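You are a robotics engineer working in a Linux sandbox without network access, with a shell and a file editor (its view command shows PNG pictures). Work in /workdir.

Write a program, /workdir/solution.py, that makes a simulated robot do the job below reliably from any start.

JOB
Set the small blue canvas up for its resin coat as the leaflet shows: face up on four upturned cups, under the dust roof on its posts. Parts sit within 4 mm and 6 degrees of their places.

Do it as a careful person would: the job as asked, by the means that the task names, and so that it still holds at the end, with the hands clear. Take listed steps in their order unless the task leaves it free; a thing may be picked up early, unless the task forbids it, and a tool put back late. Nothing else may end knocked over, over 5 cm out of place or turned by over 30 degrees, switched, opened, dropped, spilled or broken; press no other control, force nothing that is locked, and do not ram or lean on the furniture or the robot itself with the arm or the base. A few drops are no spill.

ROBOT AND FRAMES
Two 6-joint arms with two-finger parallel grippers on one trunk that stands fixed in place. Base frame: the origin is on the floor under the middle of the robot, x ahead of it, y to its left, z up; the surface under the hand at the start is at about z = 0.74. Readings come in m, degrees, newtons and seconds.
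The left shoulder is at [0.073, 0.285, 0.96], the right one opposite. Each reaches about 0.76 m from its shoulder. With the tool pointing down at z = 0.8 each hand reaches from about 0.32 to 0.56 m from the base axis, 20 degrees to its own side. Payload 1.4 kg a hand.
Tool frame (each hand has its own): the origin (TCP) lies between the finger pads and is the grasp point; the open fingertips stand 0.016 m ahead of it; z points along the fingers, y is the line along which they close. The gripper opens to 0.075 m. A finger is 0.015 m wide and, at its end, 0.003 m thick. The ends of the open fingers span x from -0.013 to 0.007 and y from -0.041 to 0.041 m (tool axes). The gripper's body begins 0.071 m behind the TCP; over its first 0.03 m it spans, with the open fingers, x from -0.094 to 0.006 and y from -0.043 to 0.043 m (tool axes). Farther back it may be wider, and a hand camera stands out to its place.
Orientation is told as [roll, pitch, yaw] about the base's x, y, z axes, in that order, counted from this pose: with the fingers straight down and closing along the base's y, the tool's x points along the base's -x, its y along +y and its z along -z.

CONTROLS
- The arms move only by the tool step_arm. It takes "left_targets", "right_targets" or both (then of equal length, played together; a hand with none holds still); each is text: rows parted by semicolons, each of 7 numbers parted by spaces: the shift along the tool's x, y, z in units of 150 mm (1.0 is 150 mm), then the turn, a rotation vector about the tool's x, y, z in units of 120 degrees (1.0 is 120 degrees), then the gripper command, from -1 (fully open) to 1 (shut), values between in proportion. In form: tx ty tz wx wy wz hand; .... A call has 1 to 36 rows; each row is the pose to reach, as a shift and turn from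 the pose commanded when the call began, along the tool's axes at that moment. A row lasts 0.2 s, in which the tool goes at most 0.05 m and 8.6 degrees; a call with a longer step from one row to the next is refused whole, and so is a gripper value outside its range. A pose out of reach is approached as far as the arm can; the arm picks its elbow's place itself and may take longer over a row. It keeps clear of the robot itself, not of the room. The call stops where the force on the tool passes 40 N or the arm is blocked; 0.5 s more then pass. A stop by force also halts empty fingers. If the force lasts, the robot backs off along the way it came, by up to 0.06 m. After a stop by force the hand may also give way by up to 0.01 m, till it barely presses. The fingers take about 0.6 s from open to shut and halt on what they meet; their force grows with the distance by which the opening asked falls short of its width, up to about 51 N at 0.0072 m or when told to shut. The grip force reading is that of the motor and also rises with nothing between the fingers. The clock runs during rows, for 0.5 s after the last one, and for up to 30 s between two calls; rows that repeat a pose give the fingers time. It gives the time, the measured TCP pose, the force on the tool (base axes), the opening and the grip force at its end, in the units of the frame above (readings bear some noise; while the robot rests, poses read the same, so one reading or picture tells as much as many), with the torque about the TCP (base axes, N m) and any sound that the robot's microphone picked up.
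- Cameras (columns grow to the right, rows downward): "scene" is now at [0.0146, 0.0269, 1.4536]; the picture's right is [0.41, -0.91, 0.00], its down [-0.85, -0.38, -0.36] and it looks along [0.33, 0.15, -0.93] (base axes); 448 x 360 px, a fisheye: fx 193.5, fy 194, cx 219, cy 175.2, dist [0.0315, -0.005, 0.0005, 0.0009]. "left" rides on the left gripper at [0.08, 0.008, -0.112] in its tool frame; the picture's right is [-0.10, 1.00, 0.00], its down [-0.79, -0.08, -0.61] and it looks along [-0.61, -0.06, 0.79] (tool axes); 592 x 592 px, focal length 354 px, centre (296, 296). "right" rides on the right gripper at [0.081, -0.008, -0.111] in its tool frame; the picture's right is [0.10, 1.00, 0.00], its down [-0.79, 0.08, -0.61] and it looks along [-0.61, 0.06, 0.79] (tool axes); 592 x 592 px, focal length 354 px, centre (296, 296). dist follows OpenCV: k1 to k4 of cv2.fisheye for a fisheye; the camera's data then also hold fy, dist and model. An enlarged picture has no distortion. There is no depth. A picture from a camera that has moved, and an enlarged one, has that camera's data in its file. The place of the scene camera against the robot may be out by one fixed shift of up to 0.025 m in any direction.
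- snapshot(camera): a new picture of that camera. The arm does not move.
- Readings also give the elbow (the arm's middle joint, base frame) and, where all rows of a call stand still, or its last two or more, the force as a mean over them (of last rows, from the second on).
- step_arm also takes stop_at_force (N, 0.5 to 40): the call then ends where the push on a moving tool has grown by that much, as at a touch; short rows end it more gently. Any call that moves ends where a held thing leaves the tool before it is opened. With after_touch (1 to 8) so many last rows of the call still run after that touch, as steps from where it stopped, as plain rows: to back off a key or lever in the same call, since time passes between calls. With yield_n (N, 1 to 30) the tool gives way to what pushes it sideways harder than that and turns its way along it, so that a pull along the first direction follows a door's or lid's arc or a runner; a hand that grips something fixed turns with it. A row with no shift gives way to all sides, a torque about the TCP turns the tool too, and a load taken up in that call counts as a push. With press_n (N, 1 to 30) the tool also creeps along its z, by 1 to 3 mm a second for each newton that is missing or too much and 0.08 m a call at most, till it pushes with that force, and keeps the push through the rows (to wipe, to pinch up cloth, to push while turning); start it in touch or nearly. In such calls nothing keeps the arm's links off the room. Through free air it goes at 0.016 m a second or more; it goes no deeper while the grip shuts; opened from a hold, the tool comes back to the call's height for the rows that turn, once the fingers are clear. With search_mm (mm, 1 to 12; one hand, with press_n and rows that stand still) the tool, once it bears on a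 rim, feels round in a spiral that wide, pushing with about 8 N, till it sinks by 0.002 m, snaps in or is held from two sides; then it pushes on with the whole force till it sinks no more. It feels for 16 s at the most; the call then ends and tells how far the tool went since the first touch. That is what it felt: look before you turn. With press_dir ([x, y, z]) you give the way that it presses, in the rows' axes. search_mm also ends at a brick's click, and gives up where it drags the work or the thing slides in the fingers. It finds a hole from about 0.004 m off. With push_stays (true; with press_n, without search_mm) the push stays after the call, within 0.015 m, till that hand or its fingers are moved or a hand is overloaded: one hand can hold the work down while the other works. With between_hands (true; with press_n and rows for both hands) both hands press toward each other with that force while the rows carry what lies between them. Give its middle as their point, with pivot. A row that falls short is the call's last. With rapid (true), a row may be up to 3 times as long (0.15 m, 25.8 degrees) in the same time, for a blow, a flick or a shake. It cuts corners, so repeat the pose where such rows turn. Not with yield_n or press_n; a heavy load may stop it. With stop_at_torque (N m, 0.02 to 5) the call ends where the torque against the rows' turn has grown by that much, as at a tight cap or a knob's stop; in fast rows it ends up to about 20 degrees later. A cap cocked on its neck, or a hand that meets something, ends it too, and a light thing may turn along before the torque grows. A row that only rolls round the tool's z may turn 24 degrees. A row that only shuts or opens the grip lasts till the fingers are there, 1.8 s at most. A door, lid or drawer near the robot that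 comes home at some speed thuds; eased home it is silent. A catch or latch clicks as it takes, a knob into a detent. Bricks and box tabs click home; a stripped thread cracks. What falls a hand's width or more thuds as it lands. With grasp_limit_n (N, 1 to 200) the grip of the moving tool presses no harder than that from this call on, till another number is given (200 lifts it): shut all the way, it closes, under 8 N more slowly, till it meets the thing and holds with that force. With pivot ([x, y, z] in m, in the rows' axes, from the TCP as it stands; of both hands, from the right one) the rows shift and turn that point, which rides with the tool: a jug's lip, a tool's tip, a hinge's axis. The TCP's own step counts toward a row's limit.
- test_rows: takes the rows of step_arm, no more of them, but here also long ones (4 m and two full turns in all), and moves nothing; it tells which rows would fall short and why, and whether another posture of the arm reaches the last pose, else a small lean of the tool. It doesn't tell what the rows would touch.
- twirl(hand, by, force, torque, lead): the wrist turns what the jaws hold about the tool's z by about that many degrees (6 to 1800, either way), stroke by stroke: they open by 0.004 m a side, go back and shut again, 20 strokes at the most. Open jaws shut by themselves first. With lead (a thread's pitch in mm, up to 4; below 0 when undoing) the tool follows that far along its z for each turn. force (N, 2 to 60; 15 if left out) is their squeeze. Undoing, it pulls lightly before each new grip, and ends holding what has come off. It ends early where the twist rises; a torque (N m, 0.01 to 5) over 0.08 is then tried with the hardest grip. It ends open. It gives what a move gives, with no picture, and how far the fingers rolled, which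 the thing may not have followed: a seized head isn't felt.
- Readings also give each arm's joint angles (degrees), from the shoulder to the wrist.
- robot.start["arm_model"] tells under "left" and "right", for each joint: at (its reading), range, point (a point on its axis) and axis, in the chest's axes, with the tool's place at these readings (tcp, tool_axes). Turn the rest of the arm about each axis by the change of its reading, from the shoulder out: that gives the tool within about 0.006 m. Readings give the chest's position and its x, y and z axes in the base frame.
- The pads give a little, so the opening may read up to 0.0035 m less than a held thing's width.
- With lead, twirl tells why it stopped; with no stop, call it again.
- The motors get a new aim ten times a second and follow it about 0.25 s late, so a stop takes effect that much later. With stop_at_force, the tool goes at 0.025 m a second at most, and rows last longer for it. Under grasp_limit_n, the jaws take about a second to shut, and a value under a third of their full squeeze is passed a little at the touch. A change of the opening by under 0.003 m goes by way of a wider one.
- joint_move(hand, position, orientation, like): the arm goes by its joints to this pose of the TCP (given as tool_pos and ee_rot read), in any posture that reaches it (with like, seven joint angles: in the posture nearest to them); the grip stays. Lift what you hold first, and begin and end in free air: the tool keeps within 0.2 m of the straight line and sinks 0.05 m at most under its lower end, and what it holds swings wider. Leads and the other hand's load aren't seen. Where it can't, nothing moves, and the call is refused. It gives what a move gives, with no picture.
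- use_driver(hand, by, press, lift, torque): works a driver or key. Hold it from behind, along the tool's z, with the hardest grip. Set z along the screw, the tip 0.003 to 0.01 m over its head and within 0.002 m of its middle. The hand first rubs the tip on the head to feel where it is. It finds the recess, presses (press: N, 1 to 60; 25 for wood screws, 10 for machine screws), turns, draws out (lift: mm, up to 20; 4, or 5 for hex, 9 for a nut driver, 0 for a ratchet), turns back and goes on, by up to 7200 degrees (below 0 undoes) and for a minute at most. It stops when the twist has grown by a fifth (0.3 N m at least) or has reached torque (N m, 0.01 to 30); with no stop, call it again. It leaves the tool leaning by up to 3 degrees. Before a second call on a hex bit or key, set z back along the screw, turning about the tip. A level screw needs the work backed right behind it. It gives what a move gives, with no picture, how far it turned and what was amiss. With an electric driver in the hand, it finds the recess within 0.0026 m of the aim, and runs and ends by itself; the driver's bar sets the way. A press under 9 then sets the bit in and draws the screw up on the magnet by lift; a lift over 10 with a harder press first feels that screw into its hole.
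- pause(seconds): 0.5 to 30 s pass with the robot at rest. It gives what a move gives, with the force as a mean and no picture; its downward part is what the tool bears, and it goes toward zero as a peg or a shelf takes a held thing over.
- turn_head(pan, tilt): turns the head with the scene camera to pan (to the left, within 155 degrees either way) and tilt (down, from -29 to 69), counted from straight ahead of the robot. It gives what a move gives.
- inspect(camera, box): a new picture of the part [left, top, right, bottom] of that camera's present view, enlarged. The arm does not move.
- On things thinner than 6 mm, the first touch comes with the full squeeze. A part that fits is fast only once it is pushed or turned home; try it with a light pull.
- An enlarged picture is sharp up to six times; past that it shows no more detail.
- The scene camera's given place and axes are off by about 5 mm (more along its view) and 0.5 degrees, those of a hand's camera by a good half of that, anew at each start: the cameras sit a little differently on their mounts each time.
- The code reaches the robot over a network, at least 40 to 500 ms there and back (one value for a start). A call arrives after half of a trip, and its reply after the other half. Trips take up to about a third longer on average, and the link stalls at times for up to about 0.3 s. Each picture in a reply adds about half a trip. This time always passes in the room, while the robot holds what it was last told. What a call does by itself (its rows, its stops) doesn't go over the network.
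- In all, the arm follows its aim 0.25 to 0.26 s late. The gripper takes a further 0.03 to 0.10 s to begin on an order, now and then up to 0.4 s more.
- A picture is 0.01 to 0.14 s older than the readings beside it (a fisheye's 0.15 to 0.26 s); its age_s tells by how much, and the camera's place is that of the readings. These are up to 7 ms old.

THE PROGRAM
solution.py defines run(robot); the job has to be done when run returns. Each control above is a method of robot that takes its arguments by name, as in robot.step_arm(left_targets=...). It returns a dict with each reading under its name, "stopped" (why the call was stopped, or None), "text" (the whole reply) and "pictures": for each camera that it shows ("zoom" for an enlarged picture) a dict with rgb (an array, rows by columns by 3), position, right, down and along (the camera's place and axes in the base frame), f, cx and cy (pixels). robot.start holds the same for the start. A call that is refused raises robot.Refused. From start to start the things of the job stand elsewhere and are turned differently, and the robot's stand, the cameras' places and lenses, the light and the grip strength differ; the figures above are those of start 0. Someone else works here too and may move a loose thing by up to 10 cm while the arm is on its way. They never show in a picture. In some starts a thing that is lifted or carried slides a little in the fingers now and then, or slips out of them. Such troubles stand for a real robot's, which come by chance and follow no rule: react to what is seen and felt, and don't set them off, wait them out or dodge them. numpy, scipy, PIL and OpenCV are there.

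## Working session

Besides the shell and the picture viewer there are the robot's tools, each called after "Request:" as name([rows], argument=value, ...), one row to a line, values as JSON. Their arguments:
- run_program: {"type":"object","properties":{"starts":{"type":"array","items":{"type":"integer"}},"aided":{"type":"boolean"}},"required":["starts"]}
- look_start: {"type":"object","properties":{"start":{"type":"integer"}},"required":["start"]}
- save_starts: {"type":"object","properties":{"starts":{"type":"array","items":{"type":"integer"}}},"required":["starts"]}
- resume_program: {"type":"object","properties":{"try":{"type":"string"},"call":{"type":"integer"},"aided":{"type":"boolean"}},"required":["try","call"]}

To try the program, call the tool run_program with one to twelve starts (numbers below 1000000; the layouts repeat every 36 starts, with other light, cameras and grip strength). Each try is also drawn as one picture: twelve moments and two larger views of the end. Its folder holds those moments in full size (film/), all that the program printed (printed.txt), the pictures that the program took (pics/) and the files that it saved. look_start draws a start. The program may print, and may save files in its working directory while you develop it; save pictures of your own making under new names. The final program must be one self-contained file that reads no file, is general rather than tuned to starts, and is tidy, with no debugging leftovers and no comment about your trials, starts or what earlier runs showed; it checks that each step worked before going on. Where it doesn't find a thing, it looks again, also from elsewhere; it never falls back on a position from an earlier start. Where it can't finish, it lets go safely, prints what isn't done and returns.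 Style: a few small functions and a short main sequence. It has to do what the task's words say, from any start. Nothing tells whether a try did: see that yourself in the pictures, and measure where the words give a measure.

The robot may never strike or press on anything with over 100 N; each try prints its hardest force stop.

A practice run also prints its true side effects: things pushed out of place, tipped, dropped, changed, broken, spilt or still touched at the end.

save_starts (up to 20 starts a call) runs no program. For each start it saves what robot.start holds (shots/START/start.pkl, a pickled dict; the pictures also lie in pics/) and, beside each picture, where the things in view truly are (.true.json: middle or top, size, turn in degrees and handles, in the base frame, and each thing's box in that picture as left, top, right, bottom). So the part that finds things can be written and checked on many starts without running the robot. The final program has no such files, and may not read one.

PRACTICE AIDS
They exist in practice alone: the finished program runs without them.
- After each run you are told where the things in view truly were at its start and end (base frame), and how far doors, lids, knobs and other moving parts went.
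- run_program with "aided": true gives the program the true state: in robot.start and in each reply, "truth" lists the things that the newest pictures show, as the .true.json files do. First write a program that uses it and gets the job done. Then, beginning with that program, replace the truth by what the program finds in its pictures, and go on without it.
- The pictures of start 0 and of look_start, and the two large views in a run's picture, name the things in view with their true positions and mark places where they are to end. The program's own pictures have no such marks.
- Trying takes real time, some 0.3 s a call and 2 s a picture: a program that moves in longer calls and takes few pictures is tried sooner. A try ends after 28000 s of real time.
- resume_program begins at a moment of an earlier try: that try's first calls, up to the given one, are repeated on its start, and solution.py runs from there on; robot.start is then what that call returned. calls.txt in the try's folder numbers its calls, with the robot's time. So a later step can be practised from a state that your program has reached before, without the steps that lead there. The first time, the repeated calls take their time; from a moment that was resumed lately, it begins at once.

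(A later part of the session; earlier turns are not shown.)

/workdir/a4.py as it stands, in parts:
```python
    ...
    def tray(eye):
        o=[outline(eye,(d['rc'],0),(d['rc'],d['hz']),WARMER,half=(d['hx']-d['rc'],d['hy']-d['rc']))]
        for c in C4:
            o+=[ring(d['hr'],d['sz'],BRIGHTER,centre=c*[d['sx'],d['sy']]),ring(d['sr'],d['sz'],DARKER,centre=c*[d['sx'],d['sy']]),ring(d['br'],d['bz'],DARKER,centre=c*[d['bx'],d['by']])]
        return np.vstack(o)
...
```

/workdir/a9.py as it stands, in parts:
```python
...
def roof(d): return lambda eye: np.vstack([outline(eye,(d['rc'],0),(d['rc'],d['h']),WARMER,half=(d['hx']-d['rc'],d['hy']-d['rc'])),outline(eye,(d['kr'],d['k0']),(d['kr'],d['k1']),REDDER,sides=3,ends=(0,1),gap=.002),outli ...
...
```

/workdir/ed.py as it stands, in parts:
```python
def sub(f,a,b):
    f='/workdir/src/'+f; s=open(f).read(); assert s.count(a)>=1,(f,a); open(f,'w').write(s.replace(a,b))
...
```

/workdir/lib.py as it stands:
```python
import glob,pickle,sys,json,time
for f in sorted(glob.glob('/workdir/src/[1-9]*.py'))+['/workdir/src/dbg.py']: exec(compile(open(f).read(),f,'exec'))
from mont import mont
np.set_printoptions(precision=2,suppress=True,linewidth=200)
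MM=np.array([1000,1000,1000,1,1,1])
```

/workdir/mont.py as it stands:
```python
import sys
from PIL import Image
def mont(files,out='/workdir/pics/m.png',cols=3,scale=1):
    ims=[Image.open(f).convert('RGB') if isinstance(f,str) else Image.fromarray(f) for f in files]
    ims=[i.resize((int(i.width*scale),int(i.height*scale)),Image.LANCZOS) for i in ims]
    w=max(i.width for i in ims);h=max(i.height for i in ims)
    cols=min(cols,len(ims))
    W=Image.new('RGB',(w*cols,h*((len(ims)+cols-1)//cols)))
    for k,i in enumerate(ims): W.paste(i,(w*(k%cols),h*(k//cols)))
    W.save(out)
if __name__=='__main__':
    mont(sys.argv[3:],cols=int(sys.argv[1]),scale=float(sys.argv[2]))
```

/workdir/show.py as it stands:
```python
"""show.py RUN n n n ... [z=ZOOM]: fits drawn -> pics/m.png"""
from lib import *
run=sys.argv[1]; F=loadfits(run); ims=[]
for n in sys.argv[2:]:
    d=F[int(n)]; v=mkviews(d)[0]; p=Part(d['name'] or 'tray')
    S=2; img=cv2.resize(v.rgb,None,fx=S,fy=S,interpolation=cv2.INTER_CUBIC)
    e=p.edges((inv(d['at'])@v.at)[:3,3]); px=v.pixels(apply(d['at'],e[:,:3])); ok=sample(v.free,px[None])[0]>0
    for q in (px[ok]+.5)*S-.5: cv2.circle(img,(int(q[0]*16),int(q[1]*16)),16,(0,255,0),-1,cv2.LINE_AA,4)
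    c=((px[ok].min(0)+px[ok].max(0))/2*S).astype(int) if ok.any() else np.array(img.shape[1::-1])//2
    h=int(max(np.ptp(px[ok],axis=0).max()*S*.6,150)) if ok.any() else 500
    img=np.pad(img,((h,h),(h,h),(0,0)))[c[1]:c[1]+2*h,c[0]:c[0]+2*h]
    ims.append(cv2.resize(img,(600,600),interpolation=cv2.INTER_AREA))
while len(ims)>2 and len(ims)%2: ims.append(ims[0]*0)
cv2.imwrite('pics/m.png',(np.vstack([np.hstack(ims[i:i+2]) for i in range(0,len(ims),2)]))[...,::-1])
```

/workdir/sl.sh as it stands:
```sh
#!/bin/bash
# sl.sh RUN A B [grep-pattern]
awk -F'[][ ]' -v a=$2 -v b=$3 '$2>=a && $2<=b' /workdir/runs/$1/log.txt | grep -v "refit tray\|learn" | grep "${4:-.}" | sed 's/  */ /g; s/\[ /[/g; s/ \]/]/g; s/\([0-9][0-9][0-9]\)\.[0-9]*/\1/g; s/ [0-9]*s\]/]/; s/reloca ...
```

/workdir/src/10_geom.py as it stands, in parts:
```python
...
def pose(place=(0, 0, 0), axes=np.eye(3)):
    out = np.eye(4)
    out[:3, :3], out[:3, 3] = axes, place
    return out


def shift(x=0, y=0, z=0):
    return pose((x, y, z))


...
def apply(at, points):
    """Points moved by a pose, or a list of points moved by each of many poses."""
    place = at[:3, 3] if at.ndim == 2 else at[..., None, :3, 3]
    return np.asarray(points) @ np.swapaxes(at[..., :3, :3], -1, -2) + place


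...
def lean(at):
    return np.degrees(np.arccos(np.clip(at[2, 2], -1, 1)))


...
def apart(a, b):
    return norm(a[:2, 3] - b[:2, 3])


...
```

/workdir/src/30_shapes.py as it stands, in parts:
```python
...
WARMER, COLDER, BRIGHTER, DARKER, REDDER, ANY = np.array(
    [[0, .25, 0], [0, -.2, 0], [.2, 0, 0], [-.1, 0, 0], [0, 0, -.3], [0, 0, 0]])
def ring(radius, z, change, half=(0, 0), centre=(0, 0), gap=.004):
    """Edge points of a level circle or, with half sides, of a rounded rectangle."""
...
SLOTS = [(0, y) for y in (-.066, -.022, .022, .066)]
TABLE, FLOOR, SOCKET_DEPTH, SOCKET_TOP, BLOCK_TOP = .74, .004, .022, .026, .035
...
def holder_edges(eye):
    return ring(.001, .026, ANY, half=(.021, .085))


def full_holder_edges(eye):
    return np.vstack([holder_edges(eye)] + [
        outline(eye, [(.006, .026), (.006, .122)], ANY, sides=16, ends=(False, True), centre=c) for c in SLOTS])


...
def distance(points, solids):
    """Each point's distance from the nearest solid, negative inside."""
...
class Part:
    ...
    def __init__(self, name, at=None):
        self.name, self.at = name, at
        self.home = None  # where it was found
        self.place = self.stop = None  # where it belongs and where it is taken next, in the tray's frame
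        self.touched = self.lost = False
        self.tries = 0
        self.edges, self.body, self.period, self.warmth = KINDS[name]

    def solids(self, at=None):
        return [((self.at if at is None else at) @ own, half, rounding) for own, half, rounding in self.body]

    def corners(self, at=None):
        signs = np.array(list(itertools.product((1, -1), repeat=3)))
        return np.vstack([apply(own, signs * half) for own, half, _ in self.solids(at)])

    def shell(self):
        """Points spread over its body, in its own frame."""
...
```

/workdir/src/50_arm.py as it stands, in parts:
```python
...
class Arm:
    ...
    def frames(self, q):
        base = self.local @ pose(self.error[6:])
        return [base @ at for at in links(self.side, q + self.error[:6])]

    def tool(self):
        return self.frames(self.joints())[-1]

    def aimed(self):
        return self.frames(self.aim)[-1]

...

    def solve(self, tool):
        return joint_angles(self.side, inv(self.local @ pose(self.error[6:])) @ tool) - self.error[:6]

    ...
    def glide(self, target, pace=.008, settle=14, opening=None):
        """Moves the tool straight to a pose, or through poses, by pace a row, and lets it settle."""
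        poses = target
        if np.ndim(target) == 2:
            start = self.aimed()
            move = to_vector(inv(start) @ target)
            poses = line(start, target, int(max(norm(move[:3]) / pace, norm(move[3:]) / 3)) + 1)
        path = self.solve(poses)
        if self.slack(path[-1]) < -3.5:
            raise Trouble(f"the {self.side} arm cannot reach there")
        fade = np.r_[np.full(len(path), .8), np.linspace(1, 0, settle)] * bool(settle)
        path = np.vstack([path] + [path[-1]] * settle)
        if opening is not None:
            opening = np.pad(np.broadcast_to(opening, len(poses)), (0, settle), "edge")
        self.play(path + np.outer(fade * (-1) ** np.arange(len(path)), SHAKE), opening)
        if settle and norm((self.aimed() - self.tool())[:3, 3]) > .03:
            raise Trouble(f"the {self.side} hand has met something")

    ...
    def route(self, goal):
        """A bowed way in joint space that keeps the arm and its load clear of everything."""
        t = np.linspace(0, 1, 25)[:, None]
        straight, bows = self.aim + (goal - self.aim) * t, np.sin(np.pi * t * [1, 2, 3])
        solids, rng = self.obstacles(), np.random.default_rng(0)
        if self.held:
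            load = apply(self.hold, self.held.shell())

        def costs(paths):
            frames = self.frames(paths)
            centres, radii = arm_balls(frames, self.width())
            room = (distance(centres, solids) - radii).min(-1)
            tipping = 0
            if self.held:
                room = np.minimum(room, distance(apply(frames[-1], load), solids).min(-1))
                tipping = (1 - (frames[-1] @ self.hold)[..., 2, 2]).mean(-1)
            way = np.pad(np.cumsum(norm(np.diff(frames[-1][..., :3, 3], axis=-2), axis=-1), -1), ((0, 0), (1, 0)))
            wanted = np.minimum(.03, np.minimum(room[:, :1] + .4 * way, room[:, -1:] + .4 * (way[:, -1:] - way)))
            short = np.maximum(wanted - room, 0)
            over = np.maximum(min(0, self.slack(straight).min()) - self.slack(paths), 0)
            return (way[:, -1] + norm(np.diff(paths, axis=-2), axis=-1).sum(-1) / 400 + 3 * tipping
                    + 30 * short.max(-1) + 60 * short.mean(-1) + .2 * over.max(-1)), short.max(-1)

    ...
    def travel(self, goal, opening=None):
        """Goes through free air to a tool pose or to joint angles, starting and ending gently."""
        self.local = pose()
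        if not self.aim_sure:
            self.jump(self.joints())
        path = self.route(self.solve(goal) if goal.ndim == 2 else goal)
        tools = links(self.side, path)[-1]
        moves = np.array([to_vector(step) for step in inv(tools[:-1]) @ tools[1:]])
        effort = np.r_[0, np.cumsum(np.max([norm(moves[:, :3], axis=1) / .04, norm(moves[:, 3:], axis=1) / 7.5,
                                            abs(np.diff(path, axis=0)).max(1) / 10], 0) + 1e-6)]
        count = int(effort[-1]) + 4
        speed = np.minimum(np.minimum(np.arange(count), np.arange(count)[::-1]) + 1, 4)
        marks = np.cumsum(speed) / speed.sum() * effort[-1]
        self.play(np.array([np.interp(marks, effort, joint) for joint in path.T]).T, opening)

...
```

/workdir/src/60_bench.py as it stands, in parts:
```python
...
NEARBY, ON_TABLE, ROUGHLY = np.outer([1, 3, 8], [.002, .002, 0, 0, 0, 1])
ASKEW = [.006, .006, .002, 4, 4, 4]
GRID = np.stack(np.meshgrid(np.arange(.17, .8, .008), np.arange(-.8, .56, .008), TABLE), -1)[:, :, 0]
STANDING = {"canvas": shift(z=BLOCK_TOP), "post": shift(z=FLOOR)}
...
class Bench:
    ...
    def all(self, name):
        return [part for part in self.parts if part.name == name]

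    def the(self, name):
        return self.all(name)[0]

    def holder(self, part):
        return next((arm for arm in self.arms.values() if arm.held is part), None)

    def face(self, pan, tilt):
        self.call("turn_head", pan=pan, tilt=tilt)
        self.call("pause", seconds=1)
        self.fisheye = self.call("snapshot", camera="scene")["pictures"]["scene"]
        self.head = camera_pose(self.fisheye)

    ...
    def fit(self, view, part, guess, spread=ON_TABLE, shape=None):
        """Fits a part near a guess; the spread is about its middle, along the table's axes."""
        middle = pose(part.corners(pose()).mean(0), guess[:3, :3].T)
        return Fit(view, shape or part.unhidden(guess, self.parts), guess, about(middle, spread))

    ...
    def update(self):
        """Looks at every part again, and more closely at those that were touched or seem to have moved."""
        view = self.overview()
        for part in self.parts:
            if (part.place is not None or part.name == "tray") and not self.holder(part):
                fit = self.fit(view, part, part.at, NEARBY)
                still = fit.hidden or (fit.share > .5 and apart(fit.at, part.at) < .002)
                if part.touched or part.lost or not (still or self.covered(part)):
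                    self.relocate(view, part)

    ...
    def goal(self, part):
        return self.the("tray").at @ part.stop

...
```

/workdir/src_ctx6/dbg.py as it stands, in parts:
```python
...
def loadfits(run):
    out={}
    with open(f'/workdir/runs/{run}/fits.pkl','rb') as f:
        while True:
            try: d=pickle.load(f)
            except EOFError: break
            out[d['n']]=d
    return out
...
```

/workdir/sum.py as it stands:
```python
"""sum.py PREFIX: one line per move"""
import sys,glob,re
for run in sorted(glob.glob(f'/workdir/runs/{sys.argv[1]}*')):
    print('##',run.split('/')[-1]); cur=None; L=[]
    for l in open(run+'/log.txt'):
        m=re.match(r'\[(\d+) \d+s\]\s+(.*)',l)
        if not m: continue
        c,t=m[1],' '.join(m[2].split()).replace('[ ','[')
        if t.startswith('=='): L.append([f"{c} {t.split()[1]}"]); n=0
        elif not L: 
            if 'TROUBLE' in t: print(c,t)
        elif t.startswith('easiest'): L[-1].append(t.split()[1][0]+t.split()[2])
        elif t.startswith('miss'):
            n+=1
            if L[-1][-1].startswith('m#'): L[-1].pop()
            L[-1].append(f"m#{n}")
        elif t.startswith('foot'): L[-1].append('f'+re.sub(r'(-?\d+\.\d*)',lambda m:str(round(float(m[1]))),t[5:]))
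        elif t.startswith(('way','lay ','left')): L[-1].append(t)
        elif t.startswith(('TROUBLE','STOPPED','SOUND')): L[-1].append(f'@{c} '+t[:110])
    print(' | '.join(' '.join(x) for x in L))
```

```bash
cd /workdir; python3 sum.py 038_start43; python3 sum.py 038_start45; cat > h4.py <<'EOF'
from lib import *
for run in ('022_start0','031_start42','031_start48','036_start16','037_start40'):
    try: F=loadfits(run)
    except Exception as e: print(run,e); continue
    last={}
    for n,d in F.items():
        for t in d['truth']:
            if any(k in t['name'] for k in ('block','hold','stand','tray')):
                c=np.array(t['centre'])
                if t['name'] in last and norm(c-last[t['name']])>.012: print(run,n,t['name'],last[t['name']],c,t['yaw'])
                last[t['name']]=c
    print(run,list(last))
EOF
python3 h4.py
```

```text
## 038_start43
43 cup r3.3 m#1 | 71 cup r2.0 m#2 | 102 cup l1.4 m#1 | 130 cup r1.1 m#1 | 158 canvas l13.4 way -75 14 slant 20 lay -1 22 @169 TROUBLE the canvas has slid in the fingers | 171 canvas lay -1 26 m#1 | 194 canvas l3.2 left 6.0 left 0.9 | 214 post r1.8 m#3 f[0 0 -8] f[0 0 -20] | 251 post l2.0 m#2 f[0 0 -6] f[1 -1 -23] | 285 post r3.3 m#1 f[5 4 1] @301 TROUBLE a post does not enter its socket | 303 post m#2 f[0 0 -5] f[0 0 -21] | 330 post r2.6 m#1 f[0 0 -3] f[1 0 -9] f[1 0 -21 ] | 365 post r2.3 m#3 f[0 0 -7] f[0 0 -22] | 400 roof l1.2 m#3
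## 038_start45
43 cup l1.7 m#1 | 69 cup r1.4 m#1 | 95 cup l1.2 m#1 | 121 cup r0.8 m#1 | 147 canvas l8.2 way 2 10 slant -5 lay -88 16 m#1 | 173 canvas l0.9 left 4.8 left -0.5 | 191 post r1.8 m#2 f[0 0 -5] f[0 0 -22] | 223 post l1.9 m#3 f[1 0 -5] f[2 -1 -21] | 258 post r2.7 @269 TROUBLE the post has slid in the fingers | 271 post m#3 f[0 0 -2] f[0 1 -8] f[0 1 -23 ] | 305 post r2.5 m#1 @319 TROUBLE the post has slid in the fingers | 321 post @325 TROUBLE the post has slid in the fingers | 338 post m#4 f[0 0 -5] f[0 0 -22] | 369 post r2.5 m#1 f[0 0 -5] f[0 0 -22] | 398 roof l1.2 m#3
022_start0 ['drip tray', 'post holder', 'canvas block']
031_start42 117 canvas block [ 0.56 -0.24  0.76] [ 0.56 -0.23  0.76] -85.0
031_start42 131 canvas block [ 0.56 -0.23  0.76] [ 0.56 -0.24  0.76] -82.0
031_start42 132 drip tray [ 0.51 -0.02  0.75] [ 0.52 -0.01  0.75] 90.0
031_start42 ['drip tray', 'canvas block', 'post holder']
031_start48 ['drip tray', 'post holder', 'canvas block']
036_start16 ['drip tray', 'canvas block', 'post holder']
037_start40 39 post holder [ 0.41 -0.32  0.75] [ 0.41 -0.32  0.77] -89.0
037_start40 40 post holder [ 0.41 -0.32  0.77] [ 0.36 -0.3   0.75] -94.0
037_start40 ['drip tray', 'post holder', 'canvas block']
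```

```bash
cd /workdir && ./sl.sh 031_start42 170 196 canvas | head -14; ./sl.sh 022_start0 148 165 canvas | head; ./sl.sh 036_start16 170 185 post | head -8;  ./sl.sh 037_start40 392 405 post | head -6
```

```text
[170] fit96 attempt/update canvas sh 0.36 n 86 [493 -42.4 789] yaw 90.6 lean 0.0 d [-10.3 -5.3 0.] T [557, -69, 785] -76.0 0 E [-59.3 47.7 13.]
[171] fit97 update/refit canvas sh 0.24 n 57 [491 -42.9 789] yaw 89.4 lean 0.0 d [-12.7 -5.8 0.] T [557, -69, 785] -76.0 0 E [-61.7 47.2 13.]
[172] fit98 update/refit canvas sh 0.20 n 47 [481 -42.8 789] yaw 88.8 lean 0.0 d [-22.7 -5.7 0.] T [557, -69, 785] -76.0 0 E [-71.7 47.3 13.]
[173] fit99 update/refit canvas sh 0.81 n 182 [554 -89.6 775] yaw 14.4 lean 0.0 d [-0.1 0.1 0.] T [557, -69, 785] -76.0 0 E [1.1 0.4 -1.]
[174] fit100 update/refit canvas sh 0.52 n 125 [458 -78.8 775] yaw 0.0 lean 0.0 d [-1.2 0.7 0.] T [557, -69, 785] -76.0 0 E [-94.3 11.3 -1.]
[174] == canvas [554 -89.6 775] yaw 14.4 lean 0.0 -> [504 -37.1 789] yaw 90.0 lean 0.0
[176] fit101 pick_by_edge/refit canvas sh 0.75 n 137 [558 -86.2 775] yaw 14.1 lean 0.0 d [4.6 3.4 0.] T [562, -65, 785] -76.0 0 E [0.7 -0.1 -1.]
[176] TROUBLE the canvas is not where it was
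[186] fit104 attempt/update canvas sh 0.82 n 184 [558 -86.1 775] yaw 14.0 lean 0.0 d [4.5 3.6 0.] T [562, -65, 785] -76.0 0 E [0.3 -0.2 -1.]
[187] fit105 update/refit canvas sh 0.79 n 177 [558 -86.1 775] yaw 13.7 lean 0.0 d [4.7 3.5 0.] T [562, -65, 785] -76.0 0 E [0.5 -0.2 -1.]
[188] fit106 update/refit canvas sh 0.79 n 178 [558 -86.1 775] yaw 13.7 lean 0.0 d [4.7 3.5 0.] T [562, -65, 785] -76.0 0 E [0.5 -0.2 -1.]
[190] == canvas [558 -86.1 775] yaw 13.7 lean 0.0 -> [504 -36.9 789] yaw 90.0 lean 0.0
[192] fit110 pick_by_edge/refit canvas sh 0.79 n 147 [563 -81.5 775] yaw 10.6 lean 0.0 d [4.5 4.6 0.] T [567, -61, 785] -80.0 0 E [0. 0.4 -1.]
[192] TROUBLE the canvas is not where it was
[148] fit83 find/refit canvas sh 0.93 n 224 [476 -261 775] yaw -0.1 lean 0.0 d [0.2 0.4 0.] T [492, -265, 784] -90.0 0 E [-0.6 -0.5 0.]
[149] fit84 find/refit canvas sh 0.94 n 226 [476 -261 775] yaw -0.0 lean 0.0 d [0.3 -18.5 0.] T [492, -265, 784] -90.0 0 E [-0.4 -0.4 0.]
[149] == canvas [476 -261 775] yaw -0.0 lean 0.0 -> [394 9.8 789] yaw 91.1 lean 0.0
[151] fit85 pick_by_edge/refit canvas sh 0.00 n 0 [476 -261 775] yaw -0.0 lean 0.0 d [0. 0. 0.] T [492, -265, 784] -90.0 0 E [-0.4 -0.4 0.]
[151] TROUBLE the canvas is not where it was
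[171] fit118 rr post sh 0.86 n 100 [570 -701 747] yaw 127 lean 89.4 d [0. -0. 0.] T [564, -670, 804] -88.0 0 E [16.5 -76.7 -55.6]
[172] fit119 rr post sh 0.76 n 88 [563 -693 747] yaw 128 lean 89.4 d [-6.5 7.8 0.] T [564, -670, 804] -88.0 0 E [10.6 -68.5 -55.6]
[172] == post [570 -701 747] yaw 127 lean 89.4 -> [436 -183 744] yaw 88.3 lean 0.0
[174] fit120 pinch/register post sh 0.41 n 33 [647 -789 740] yaw 128 lean 90.0 d [3.6 7.2 -8.9] T [564, -670, 804] -88.0 0 E [19.7 -69.8 -64.]
[174] TROUBLE the post is not where it was
[184] fit123 attempt/update post sh 0.92 n 107 [650 -801 749] yaw 128 lean 90.6 d [6.7 -4.6 0.] T [564, -670, 804] -88.0 0 E [22.6 -81.9 -55.6]
[185] fit124 rr post sh 1.00 n 114 [653 -804 749] yaw 129 lean 90.6 d [10.1 -7.3 0.] T [564, -670, 804] -88.0 0 E [25.2 -85.2 -55.6]
[392] fit291 rr post sh 0.56 n 89 [186 -326 748] yaw 6.8 lean 90.6 d [0.8 -3.6 0.9] T [212, -318, 746] 101 90 E [33.5 6.1 2.3]
[393] fit292 rr post sh 0.64 n 81 [732 460 746] yaw -90.8 lean 89.3 d [1.4 -5.1 -1.1] T [499, 148, 804] -65.0 0 E [233 259 -56.4]
[393] == post [361 -622 746] yaw 99.2 lean 89.0 -> [329 150 744] yaw 86.8 lean 0.0
[395] fit293 pinch/register post sh 0.50 n 80 [342 -628 752] yaw 97.5 lean 89.5 d [-19. -6.6 5.7] T [378, -311, 804] -109 7 E [-43.8 -251 -51.1]
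[395] TROUBLE the post is not where it was
```

```bash
cd /workdir && W=170 ./sl.sh 038_start45 264 272 "post\|TROUB\|take" | head -12; echo; W=170 ./sl.sh 038_start45 311 326 "post\|TROUB\|take\|miss" | head -24; echo; W=170 ./sl.sh 038_start43 163 176 "canvas\|TROUB\|take\|miss" | head -14
```

```text
[264] take/grip r n8 [470 -333 822] lag [-0.7 0.4 -1.5] q [-5 24 112 15 1 3] w 10.6 g 59.0 F [-0.7, 0.5, -0.5]
[268] fit165 feel/find_held post sh 0.64 n 58 [315 158 783] yaw 62.9 lean 2.4 d [-1.9 -2. -3.6] T [324, 158, 826] -22.0 3 E [0.5 0.8 17.2]
[268] fit166 feel/find_held post sh 0.78 n 75 [322 174 782] yaw 63.3 lean 17.0 d [-11.9 -18.6 -14.4] T [324, 158, 826] -22.0 3 E [-0.5 -1.4 13.5]
[268] fit167 feel/find_held post sh 0.70 n 62 [319 167 786] yaw 63.0 lean 8.6 d [-7. -10.4 -3.3] T [324, 158, 826] -22.0 3 E [-0.3 -1.1 19.3]
[268] fit168 feel/find_held post sh 0.67 n 60 [315 158 783] yaw 62.9 lean 2.2 d [-2. -2. -3.8] T [324, 158, 826] -22.0 3 E [0.4 0.6 17.1]
[268] fit169 feel/find_held post sh 0.76 n 74 [314 156 773] yaw 62.9 lean 5.2 d [5.9 13.1 -16.5] T [324, 158, 826] -22.0 3 E [0.8 1.7 6.8]
[268] fit170 feel/find_held post sh 0.77 n 72 [311 146 779] yaw 63.3 lean 15.5 d [10.4 18.8 -17.4] T [324, 158, 826] -22.0 3 E [0.8 1.7 11.5]
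[269] fit172 hover/feel post sh 0.60 n 47 [318 166 782] yaw 63.3 lean 11.7 d [-3.8 -8.7 0.7] T [324, 158, 826] -22.0 3 E [-1.9 -5.3 15.6]
[269] fit173 hover/feel post sh 0.79 n 76 [318 165 783] yaw 63.2 lean 10.9 d [-0.1 -0.3 0.3] T [324, 158, 826] -22.0 3 E [-1.8 -4.8 16.1]
[269] TROUBLE the post has slid in the fingers
[271] == post [316 166 814] yaw 63.6 lean 10.5 -> [319 166 744] yaw 62.3 lean 0.0

[311] take/grip r n8 [512 -329 823] lag [-1.1 0.1 -1.1] q [-4 33 99 19 1 2] w 10.9 g 59.0 F [2.2, -0.4, -0.2]
[315] fit221 feel/find_held post sh 0.70 n 64 [492 -38.3 790] yaw 32.1 lean 2.7 d [-3.6 -1.7 -1.5] T [502, -39, 841] -53.0 1 E [1.3 0.8 9.6]
[315] fit222 feel/find_held post sh 0.74 n 70 [510 -26.6 790] yaw 32.4 lean 18.7 d [-17.5 -9.6 -12.7] T [502, -39, 841] -53.0 1 E [0.3 0.2 5.8]
[315] fit223 feel/find_held post sh 0.73 n 66 [502 -32.2 793] yaw 32.2 lean 9.3 d [-10.4 -5.8 -1.9] T [502, -39, 841] -53.0 1 E [0.2 0.2 11.3]
[315] fit224 feel/find_held post sh 0.72 n 66 [492 -38.4 790] yaw 32.1 lean 3.5 d [-3.6 -1.8 -1.6] T [502, -39, 841] -53.0 1 E [2. 1.3 9.5]
[315] fit225 feel/find_held post sh 0.78 n 73 [485 -44.1 792] yaw 32.2 lean 13.3 d [4.8 2.7 -2.3] T [502, -39, 841] -53.0 1 E [2.3 1.6 9.6]
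[316] fit227 hover/feel post sh 0.62 n 48 [492 -38.6 789] yaw 32.2 lean 2.3 d [0. -0.3 -1.7] T [502, -39, 841] -53.0 1 E [0.7 0.6 8.]
[316] fit228 hover/feel post sh 0.70 n 64 [491 -39.4 790] yaw 32.2 lean 4.0 d [-1.1 -0.8 1.6] T [502, -39, 841] -53.0 1 E [1. 0.8 9.4]
[318] fit230 feel/find_held post sh 0.66 n 57 [494 -38.9 774] yaw 32.3 lean 0.5 d [-6.2 -3.7 1.7] T [504, -40, 821] -53.0 3 E [-0.7 -0. 13.4]
[318] fit231 feel/find_held post sh 0.80 n 75 [514 -25. 773] yaw 32.6 lean 23.9 d [-16.7 -9. -12.3] T [504, -40, 821] -53.0 3 E [-1. -0.2 7.]
[318] fit232 feel/find_held post sh 0.74 n 62 [505 -31.7 777] yaw 32.3 lean 11.9 d [-11.4 -6.6 0.3] T [504, -40, 821] -53.0 3 E [-0.7 0.1 14.7]
[318] fit233 feel/find_held post sh 0.65 n 57 [494 -39.2 774] yaw 32.3 lean 2.5 d [-6.4 -4. 1.9] T [504, -40, 821] -53.0 3 E [0.8 1.1 13.5]
[318] fit234 feel/find_held post sh 0.73 n 67 [489 -42.5 773] yaw 32.3 lean 10.1 d [5.1 3.1 -0.5] T [504, -40, 821] -53.0 3 E [2.5 2.2 11.4]
[319] fit236 align/feel post sh 0.51 n 41 [509 -28.8 769] yaw 32.6 lean 17.7 d [-6. -4. -3.4] T [504, -40, 821] -53.0 3 E [-1.7 -0.7 5.7]
[319] fit237 align/feel post sh 0.74 n 74 [509 -28.3 768] yaw 32.6 lean 18.0 d [0.6 0.4 -1.] T [504, -40, 821] -53.0 3 E [-1.3 -0.4 4.6]
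[319] miss [11.6 8.3 -4.4] [-1.3 18. -0.4]
[319] TROUBLE the post has slid in the fingers
[321] == post [512 -24.2 804] yaw 33.2 lean 18.3 -> [498 -36.6 744] yaw 32.2 lean 0.0
[324] fit239 feel/find_held post sh 0.68 n 67 [496 -36.6 793] yaw 50.2 lean 1.0 d [-6. -6.9 -2.1] T [505, -37, 848] -35.0 15 E [-0.1 -0.2 5.1]
[324] fit240 feel/find_held post sh 0.67 n 67 [500 -31. 789] yaw 50.5 lean 4.5 d [-14.7 -16.6 -7.8] T [505, -37, 848] -35.0 15 E [0.8 0.8 1.6]
[324] fit241 feel/find_held post sh 0.75 n 75 [494 -39.9 790] yaw 50.0 lean 6.1 d [-8.1 -10.2 -4.7] T [505, -37, 848] -35.0 15 E [0.8 1.1 2.1]
[324] fit242 feel/find_held post sh 0.84 n 84 [488 -48.3 791] yaw 50.0 lean 14.3 d [-0.8 -3.4 -7.1] T [505, -37, 848] -35.0 15 E [0.1 -0.3 1.1]
[324] fit243 feel/find_held post sh 0.73 n 69 [486 -51.9 799] yaw 50.1 lean 19.9 d [8.6 7. -6.8] T [505, -37, 848] -35.0 15 E [0.8 0.6 7.7]
[325] fit245 hover/feel post sh 0.88 n 69 [488 -47.6 789] yaw 49.9 lean 16.5 d [0.2 0.9 -1.9] T [505, -37, 848] -35.0 15 E [1.5 1.9 -1.2]

[164] take/grip l n8 [489 -101 811] lag [-1.5 -0.6 -2.] q [-44 60 112 -65 -10 -98] w 15.1 g 16.4 F [0.5, -1.1, -1.8]
[169] fit100 feel/find_held canvas sh 0.51 n 78 [434 87.1 847] yaw 10.9 lean 25.5 d [-10.5 0.2 3.3] T [433, 106, 844] 14.0 29 E [-14.8 -12.1 11.2]
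[169] fit101 feel/find_held canvas sh 0.56 n 75 [431 94.6 848] yaw 15.2 lean 25.7 d [-11.7 -8.6 4.] T [433, 106, 844] 14.0 29 E [-17.6 -4.9 12.9]
[169] TROUBLE the canvas has slid in the fingers
[171] == canvas [435 88.8 880] yaw 11.5 lean 25.2 -> [450 87.2 789] yaw 88.9 lean 0.0
[175] fit104 feel/find_held canvas sh 0.56 n 103 [445 94.3 851] yaw -1.5 lean 27.7 d [-10.7 8.8 4.3] T [446, 103, 846] 1.0 31 E [-16.9 -2.2 13.2]
[175] fit105 feel/find_held canvas sh 0.57 n 104 [442 93.9 853] yaw -1.8 lean 26.9 d [-14.8 -7.9 6.2] T [446, 103, 846] 1.0 31 E [-19.3 -2.6 15.2]
```

```bash
cd /workdir && python3 show.py 038_start45 165 166 221 231
```

```text
(no output)
```

View /workdir/pics/m.png

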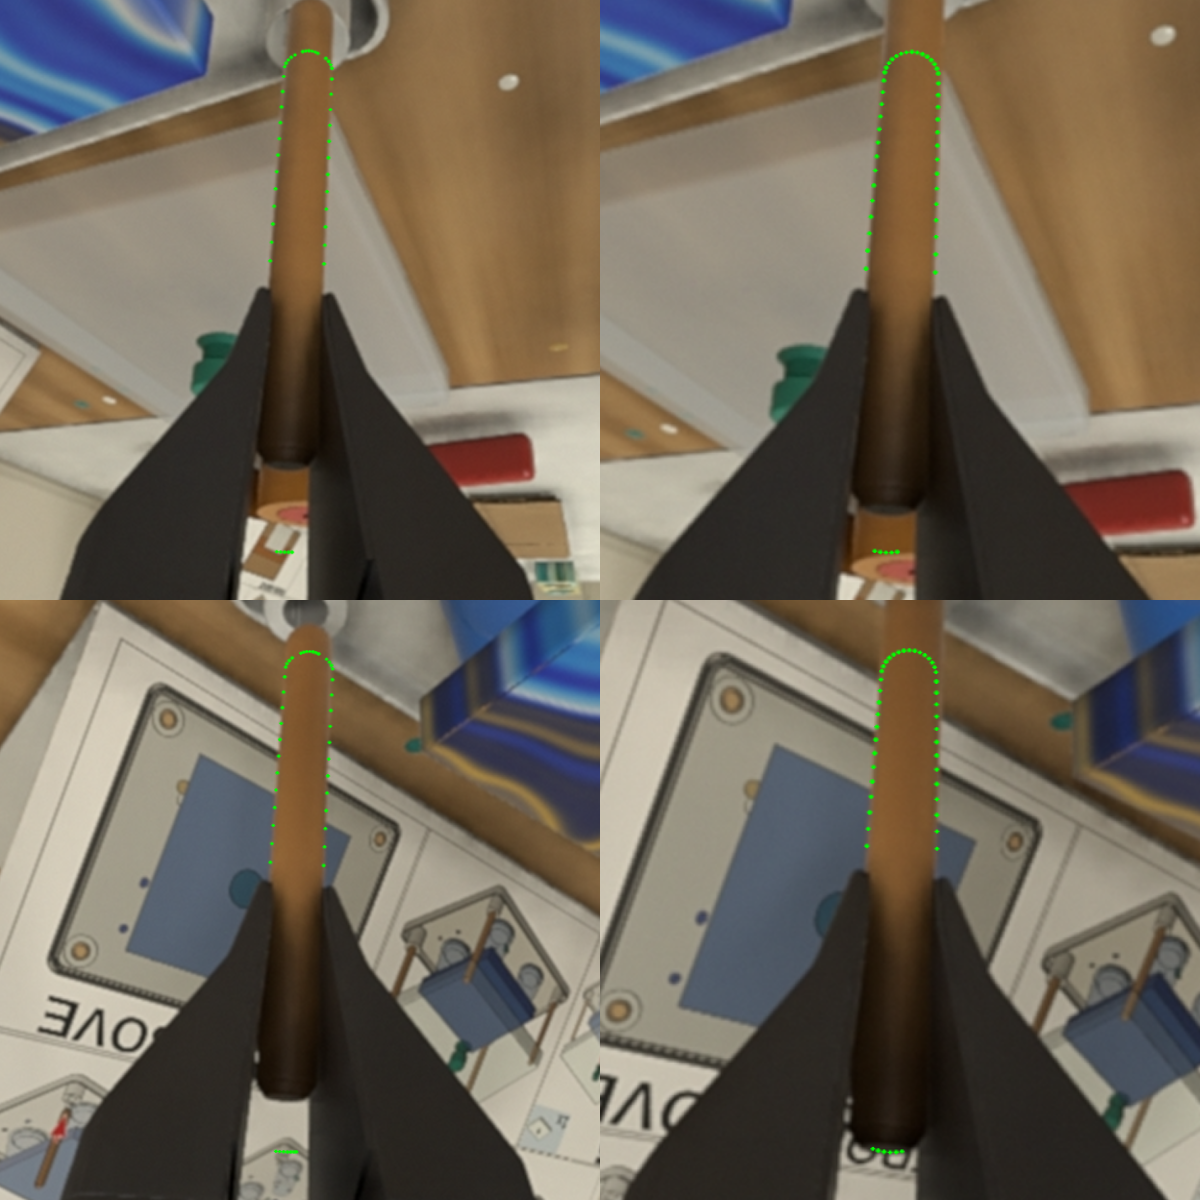

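```bash
cd /workdir && cp -r src src_ctx7
sed -i 's/\.holder(/.carrier(/g; s/def holder(self/def carrier(self/' src/[1-9]*.py
cat > e1.py <<'EOF'
import sys; sys.path.insert(0,'/workdir')
from ed import *
sub(S,'''    return ring(.001, .026, ANY, half=(.021, .085))
''','''    return np.vstack([ring(.001, .026, DARKER, half=(.021, .085))]
                     + [ring(.0068, .026, BRIGHTER, centre=c) for c in SLOTS])
''')
sub(S,'''    return np.vstack([holder_edges(eye)] + [
''','''    return np.vstack([ring(.001, .026, ANY, half=(.021, .085))] + [
''')
sub(S,'''        self.home = None  # where it was found
''','''        self.home = at  # where it was found
''')
# arm: sag
sub(A,'''    def solve(self, tool):''','''    def sag(self):
        """The shift from the aim down to a loaded tool."""
        return shift(z=-1.3 * max((self.aimed() - self.tool())[2, 3], 0) * bool(self.held))

    def solve(self, tool):''')
sub(A,'''norm((self.aimed() - self.tool())[:3, 3]) > .03:''','''norm((self.aimed() - self.tool())[:3, 3]) > (.05 if self.held else .03):''')
sub(A,'''            load = apply(self.hold, self.held.shell())
''','''            load, sag = apply(self.hold, self.held.shell()), self.sag()
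''')
sub(A,'''distance(apply(frames[-1], load), solids)''','''distance(apply(sag @ frames[-1], load), solids)''')
sub(A,'''self.route(self.solve(goal) if goal.ndim == 2 else goal)''','''self.route(self.solve(inv(self.sag()) @ goal) if goal.ndim == 2 else goal)''')
# bench
sub(B,'''ASKEW = [.006, .006, .002, 4, 4, 4]
''','''ASKEW, LEANING = [.006, .006, .002, 4, 4, 4], [.001, .001, 0, 2.5, 2.5, 0]
''')
sub(B,'''    def face(self''','''    def base(self, part):
        """The tray or the holder, if a loose part stands upright in it, else the part itself."""
        if part.name in LOOSE and lean(part.at) < 20 and not (part.lost or self.carrier(part)):
            for base in self.all("tray") + self.all("holder") * (part.name == "post"):
                if distance([*part.at[:2, 3], TABLE + FLOOR], base.solids()) < 0:
                    return base
        return part

    def cover(self, part):
        """The topmost later part that lies in the tray, and so hides this one or its place."""
        later = [cover for name in ("roof", "canvas") for cover in self.all(name)
                 if part.name in LOOSE[:LOOSE.index(name)] and (name, part.name) != ("canvas", "post")]
        return next((c for c in later if apart(c.at, self.the("tray").at) < .12 and not self.carrier(c)), None)

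    def face(self''')
sub(B,'''        """Fits a part near a guess; the spread is about its middle, along the table's axes."""
        middle = pose(part.corners(pose()).mean(0), guess[:3, :3].T)
''','''        """Fits a part near a guess; the spread is along the table's axes, about its foot or, lying, its middle."""
        middle = pose(part.corners(pose()).mean(0) * (lean(guess) > 20), guess[:3, :3].T)
''')
EOF
python3 e1.py; cat ed.py; cat lay.py | head -40
```

```text
def sub(f,a,b):
    f='/workdir/src/'+f; s=open(f).read(); assert s.count(a)>=1,(f,a); open(f,'w').write(s.replace(a,b))
def between(f,a,b,new):
    f='/workdir/src/'+f; s=open(f).read(); i=s.index(a); j=s.index(b,i) if b else len(s); open(f,'w').write(s[:i]+new+s[j:])
V,S,K,A,B,H,J='20_vision.py 30_shapes.py 40_kin.py 50_arm.py 60_bench.py 70_handle.py 80_job.py'.split()
from lib import *
def truth(n):
    out=[]
    for f in glob.glob(f'/workdir/shots/{n}/pics/*.true.json'):
        d=json.load(open(f)); d=d if isinstance(d,list) else d.get('things',d.get('truth'))
        out+=d
    for run in sorted(glob.glob('/workdir/runs/*_start*')):
        if int(run.split('start')[1])%36==n and glob.glob(run+'/truth0.pkl'): out+=pickle.load(open(run+'/truth0.pkl','rb')); break
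    u=[]
    for t in out:
        if not any(x['name']==t['name'] and norm(np.subtract(x['centre'],t['centre']))<.01 for x in u): u.append(t)
    return u
def layout(n):
    P=[]
    for t in truth(n):
        nm=t['name'].split()[-1]
        if t['name'] in('drip tray','riser cup','small blue canvas','dust roof','roof post','coating leaflet'):
            z=TABLE+{'canvas':BLOCK_TOP,'post':FLOOR}.get(nm,0)
            P.append(Part(nm,shift(*t['centre'][:2],z)@turn('z',t['yaw'] if nm not in('cup','post') else 0)))
    g=lambda nm:[p for p in P if p.name==nm]
    if g('canvas'): P.append(Part('block',g('canvas')[0].at@shift(z=-BLOCK_TOP)))
    if len(g('post'))==4: P.append(Part('holder',shift(*np.mean([p.at[:2,3] for p in g('post')],0),TABLE)@turn('z',90)))
    return P
class FakeArm(Arm):
    def __init__(s,b,side):
        s.bench,s.side=b,side; s.error=np.zeros(9); s.local=pose(); s.held=None; s.rest=s.aim=np.array([75.*SIDES[side],-2,100,74,0,0])
        k=-SIDES[side]; s.mount=campose(dict(position=[.08,-.008*k,-.112],right=[.1*k,1,0],down=[-.79,.08*k,-.61],along=[-.61,.06*k,.79])); s.calibrated=True
    def joints(s): return s.aim
    def width(s): return .04
def fake(n):
    b=Bench.__new__(Bench); b.parts=layout(n); b.arms={s:FakeArm(b,s) for s in SIDES}; return b
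if __name__=='__main__':
    for n in range(24):
        b=fake(n); f=lambda p:f"({p.at[0,3]*100:.0f},{p.at[1,3]*100:.0f}"+(f"|{yaw(p.at):.0f})" if p.period else ")")
        print(n,*[nm[:4]+''.join(f(p) for p in b.all(nm)) for nm in('tray','canvas','holder','roof','leaflet','cup')])
```

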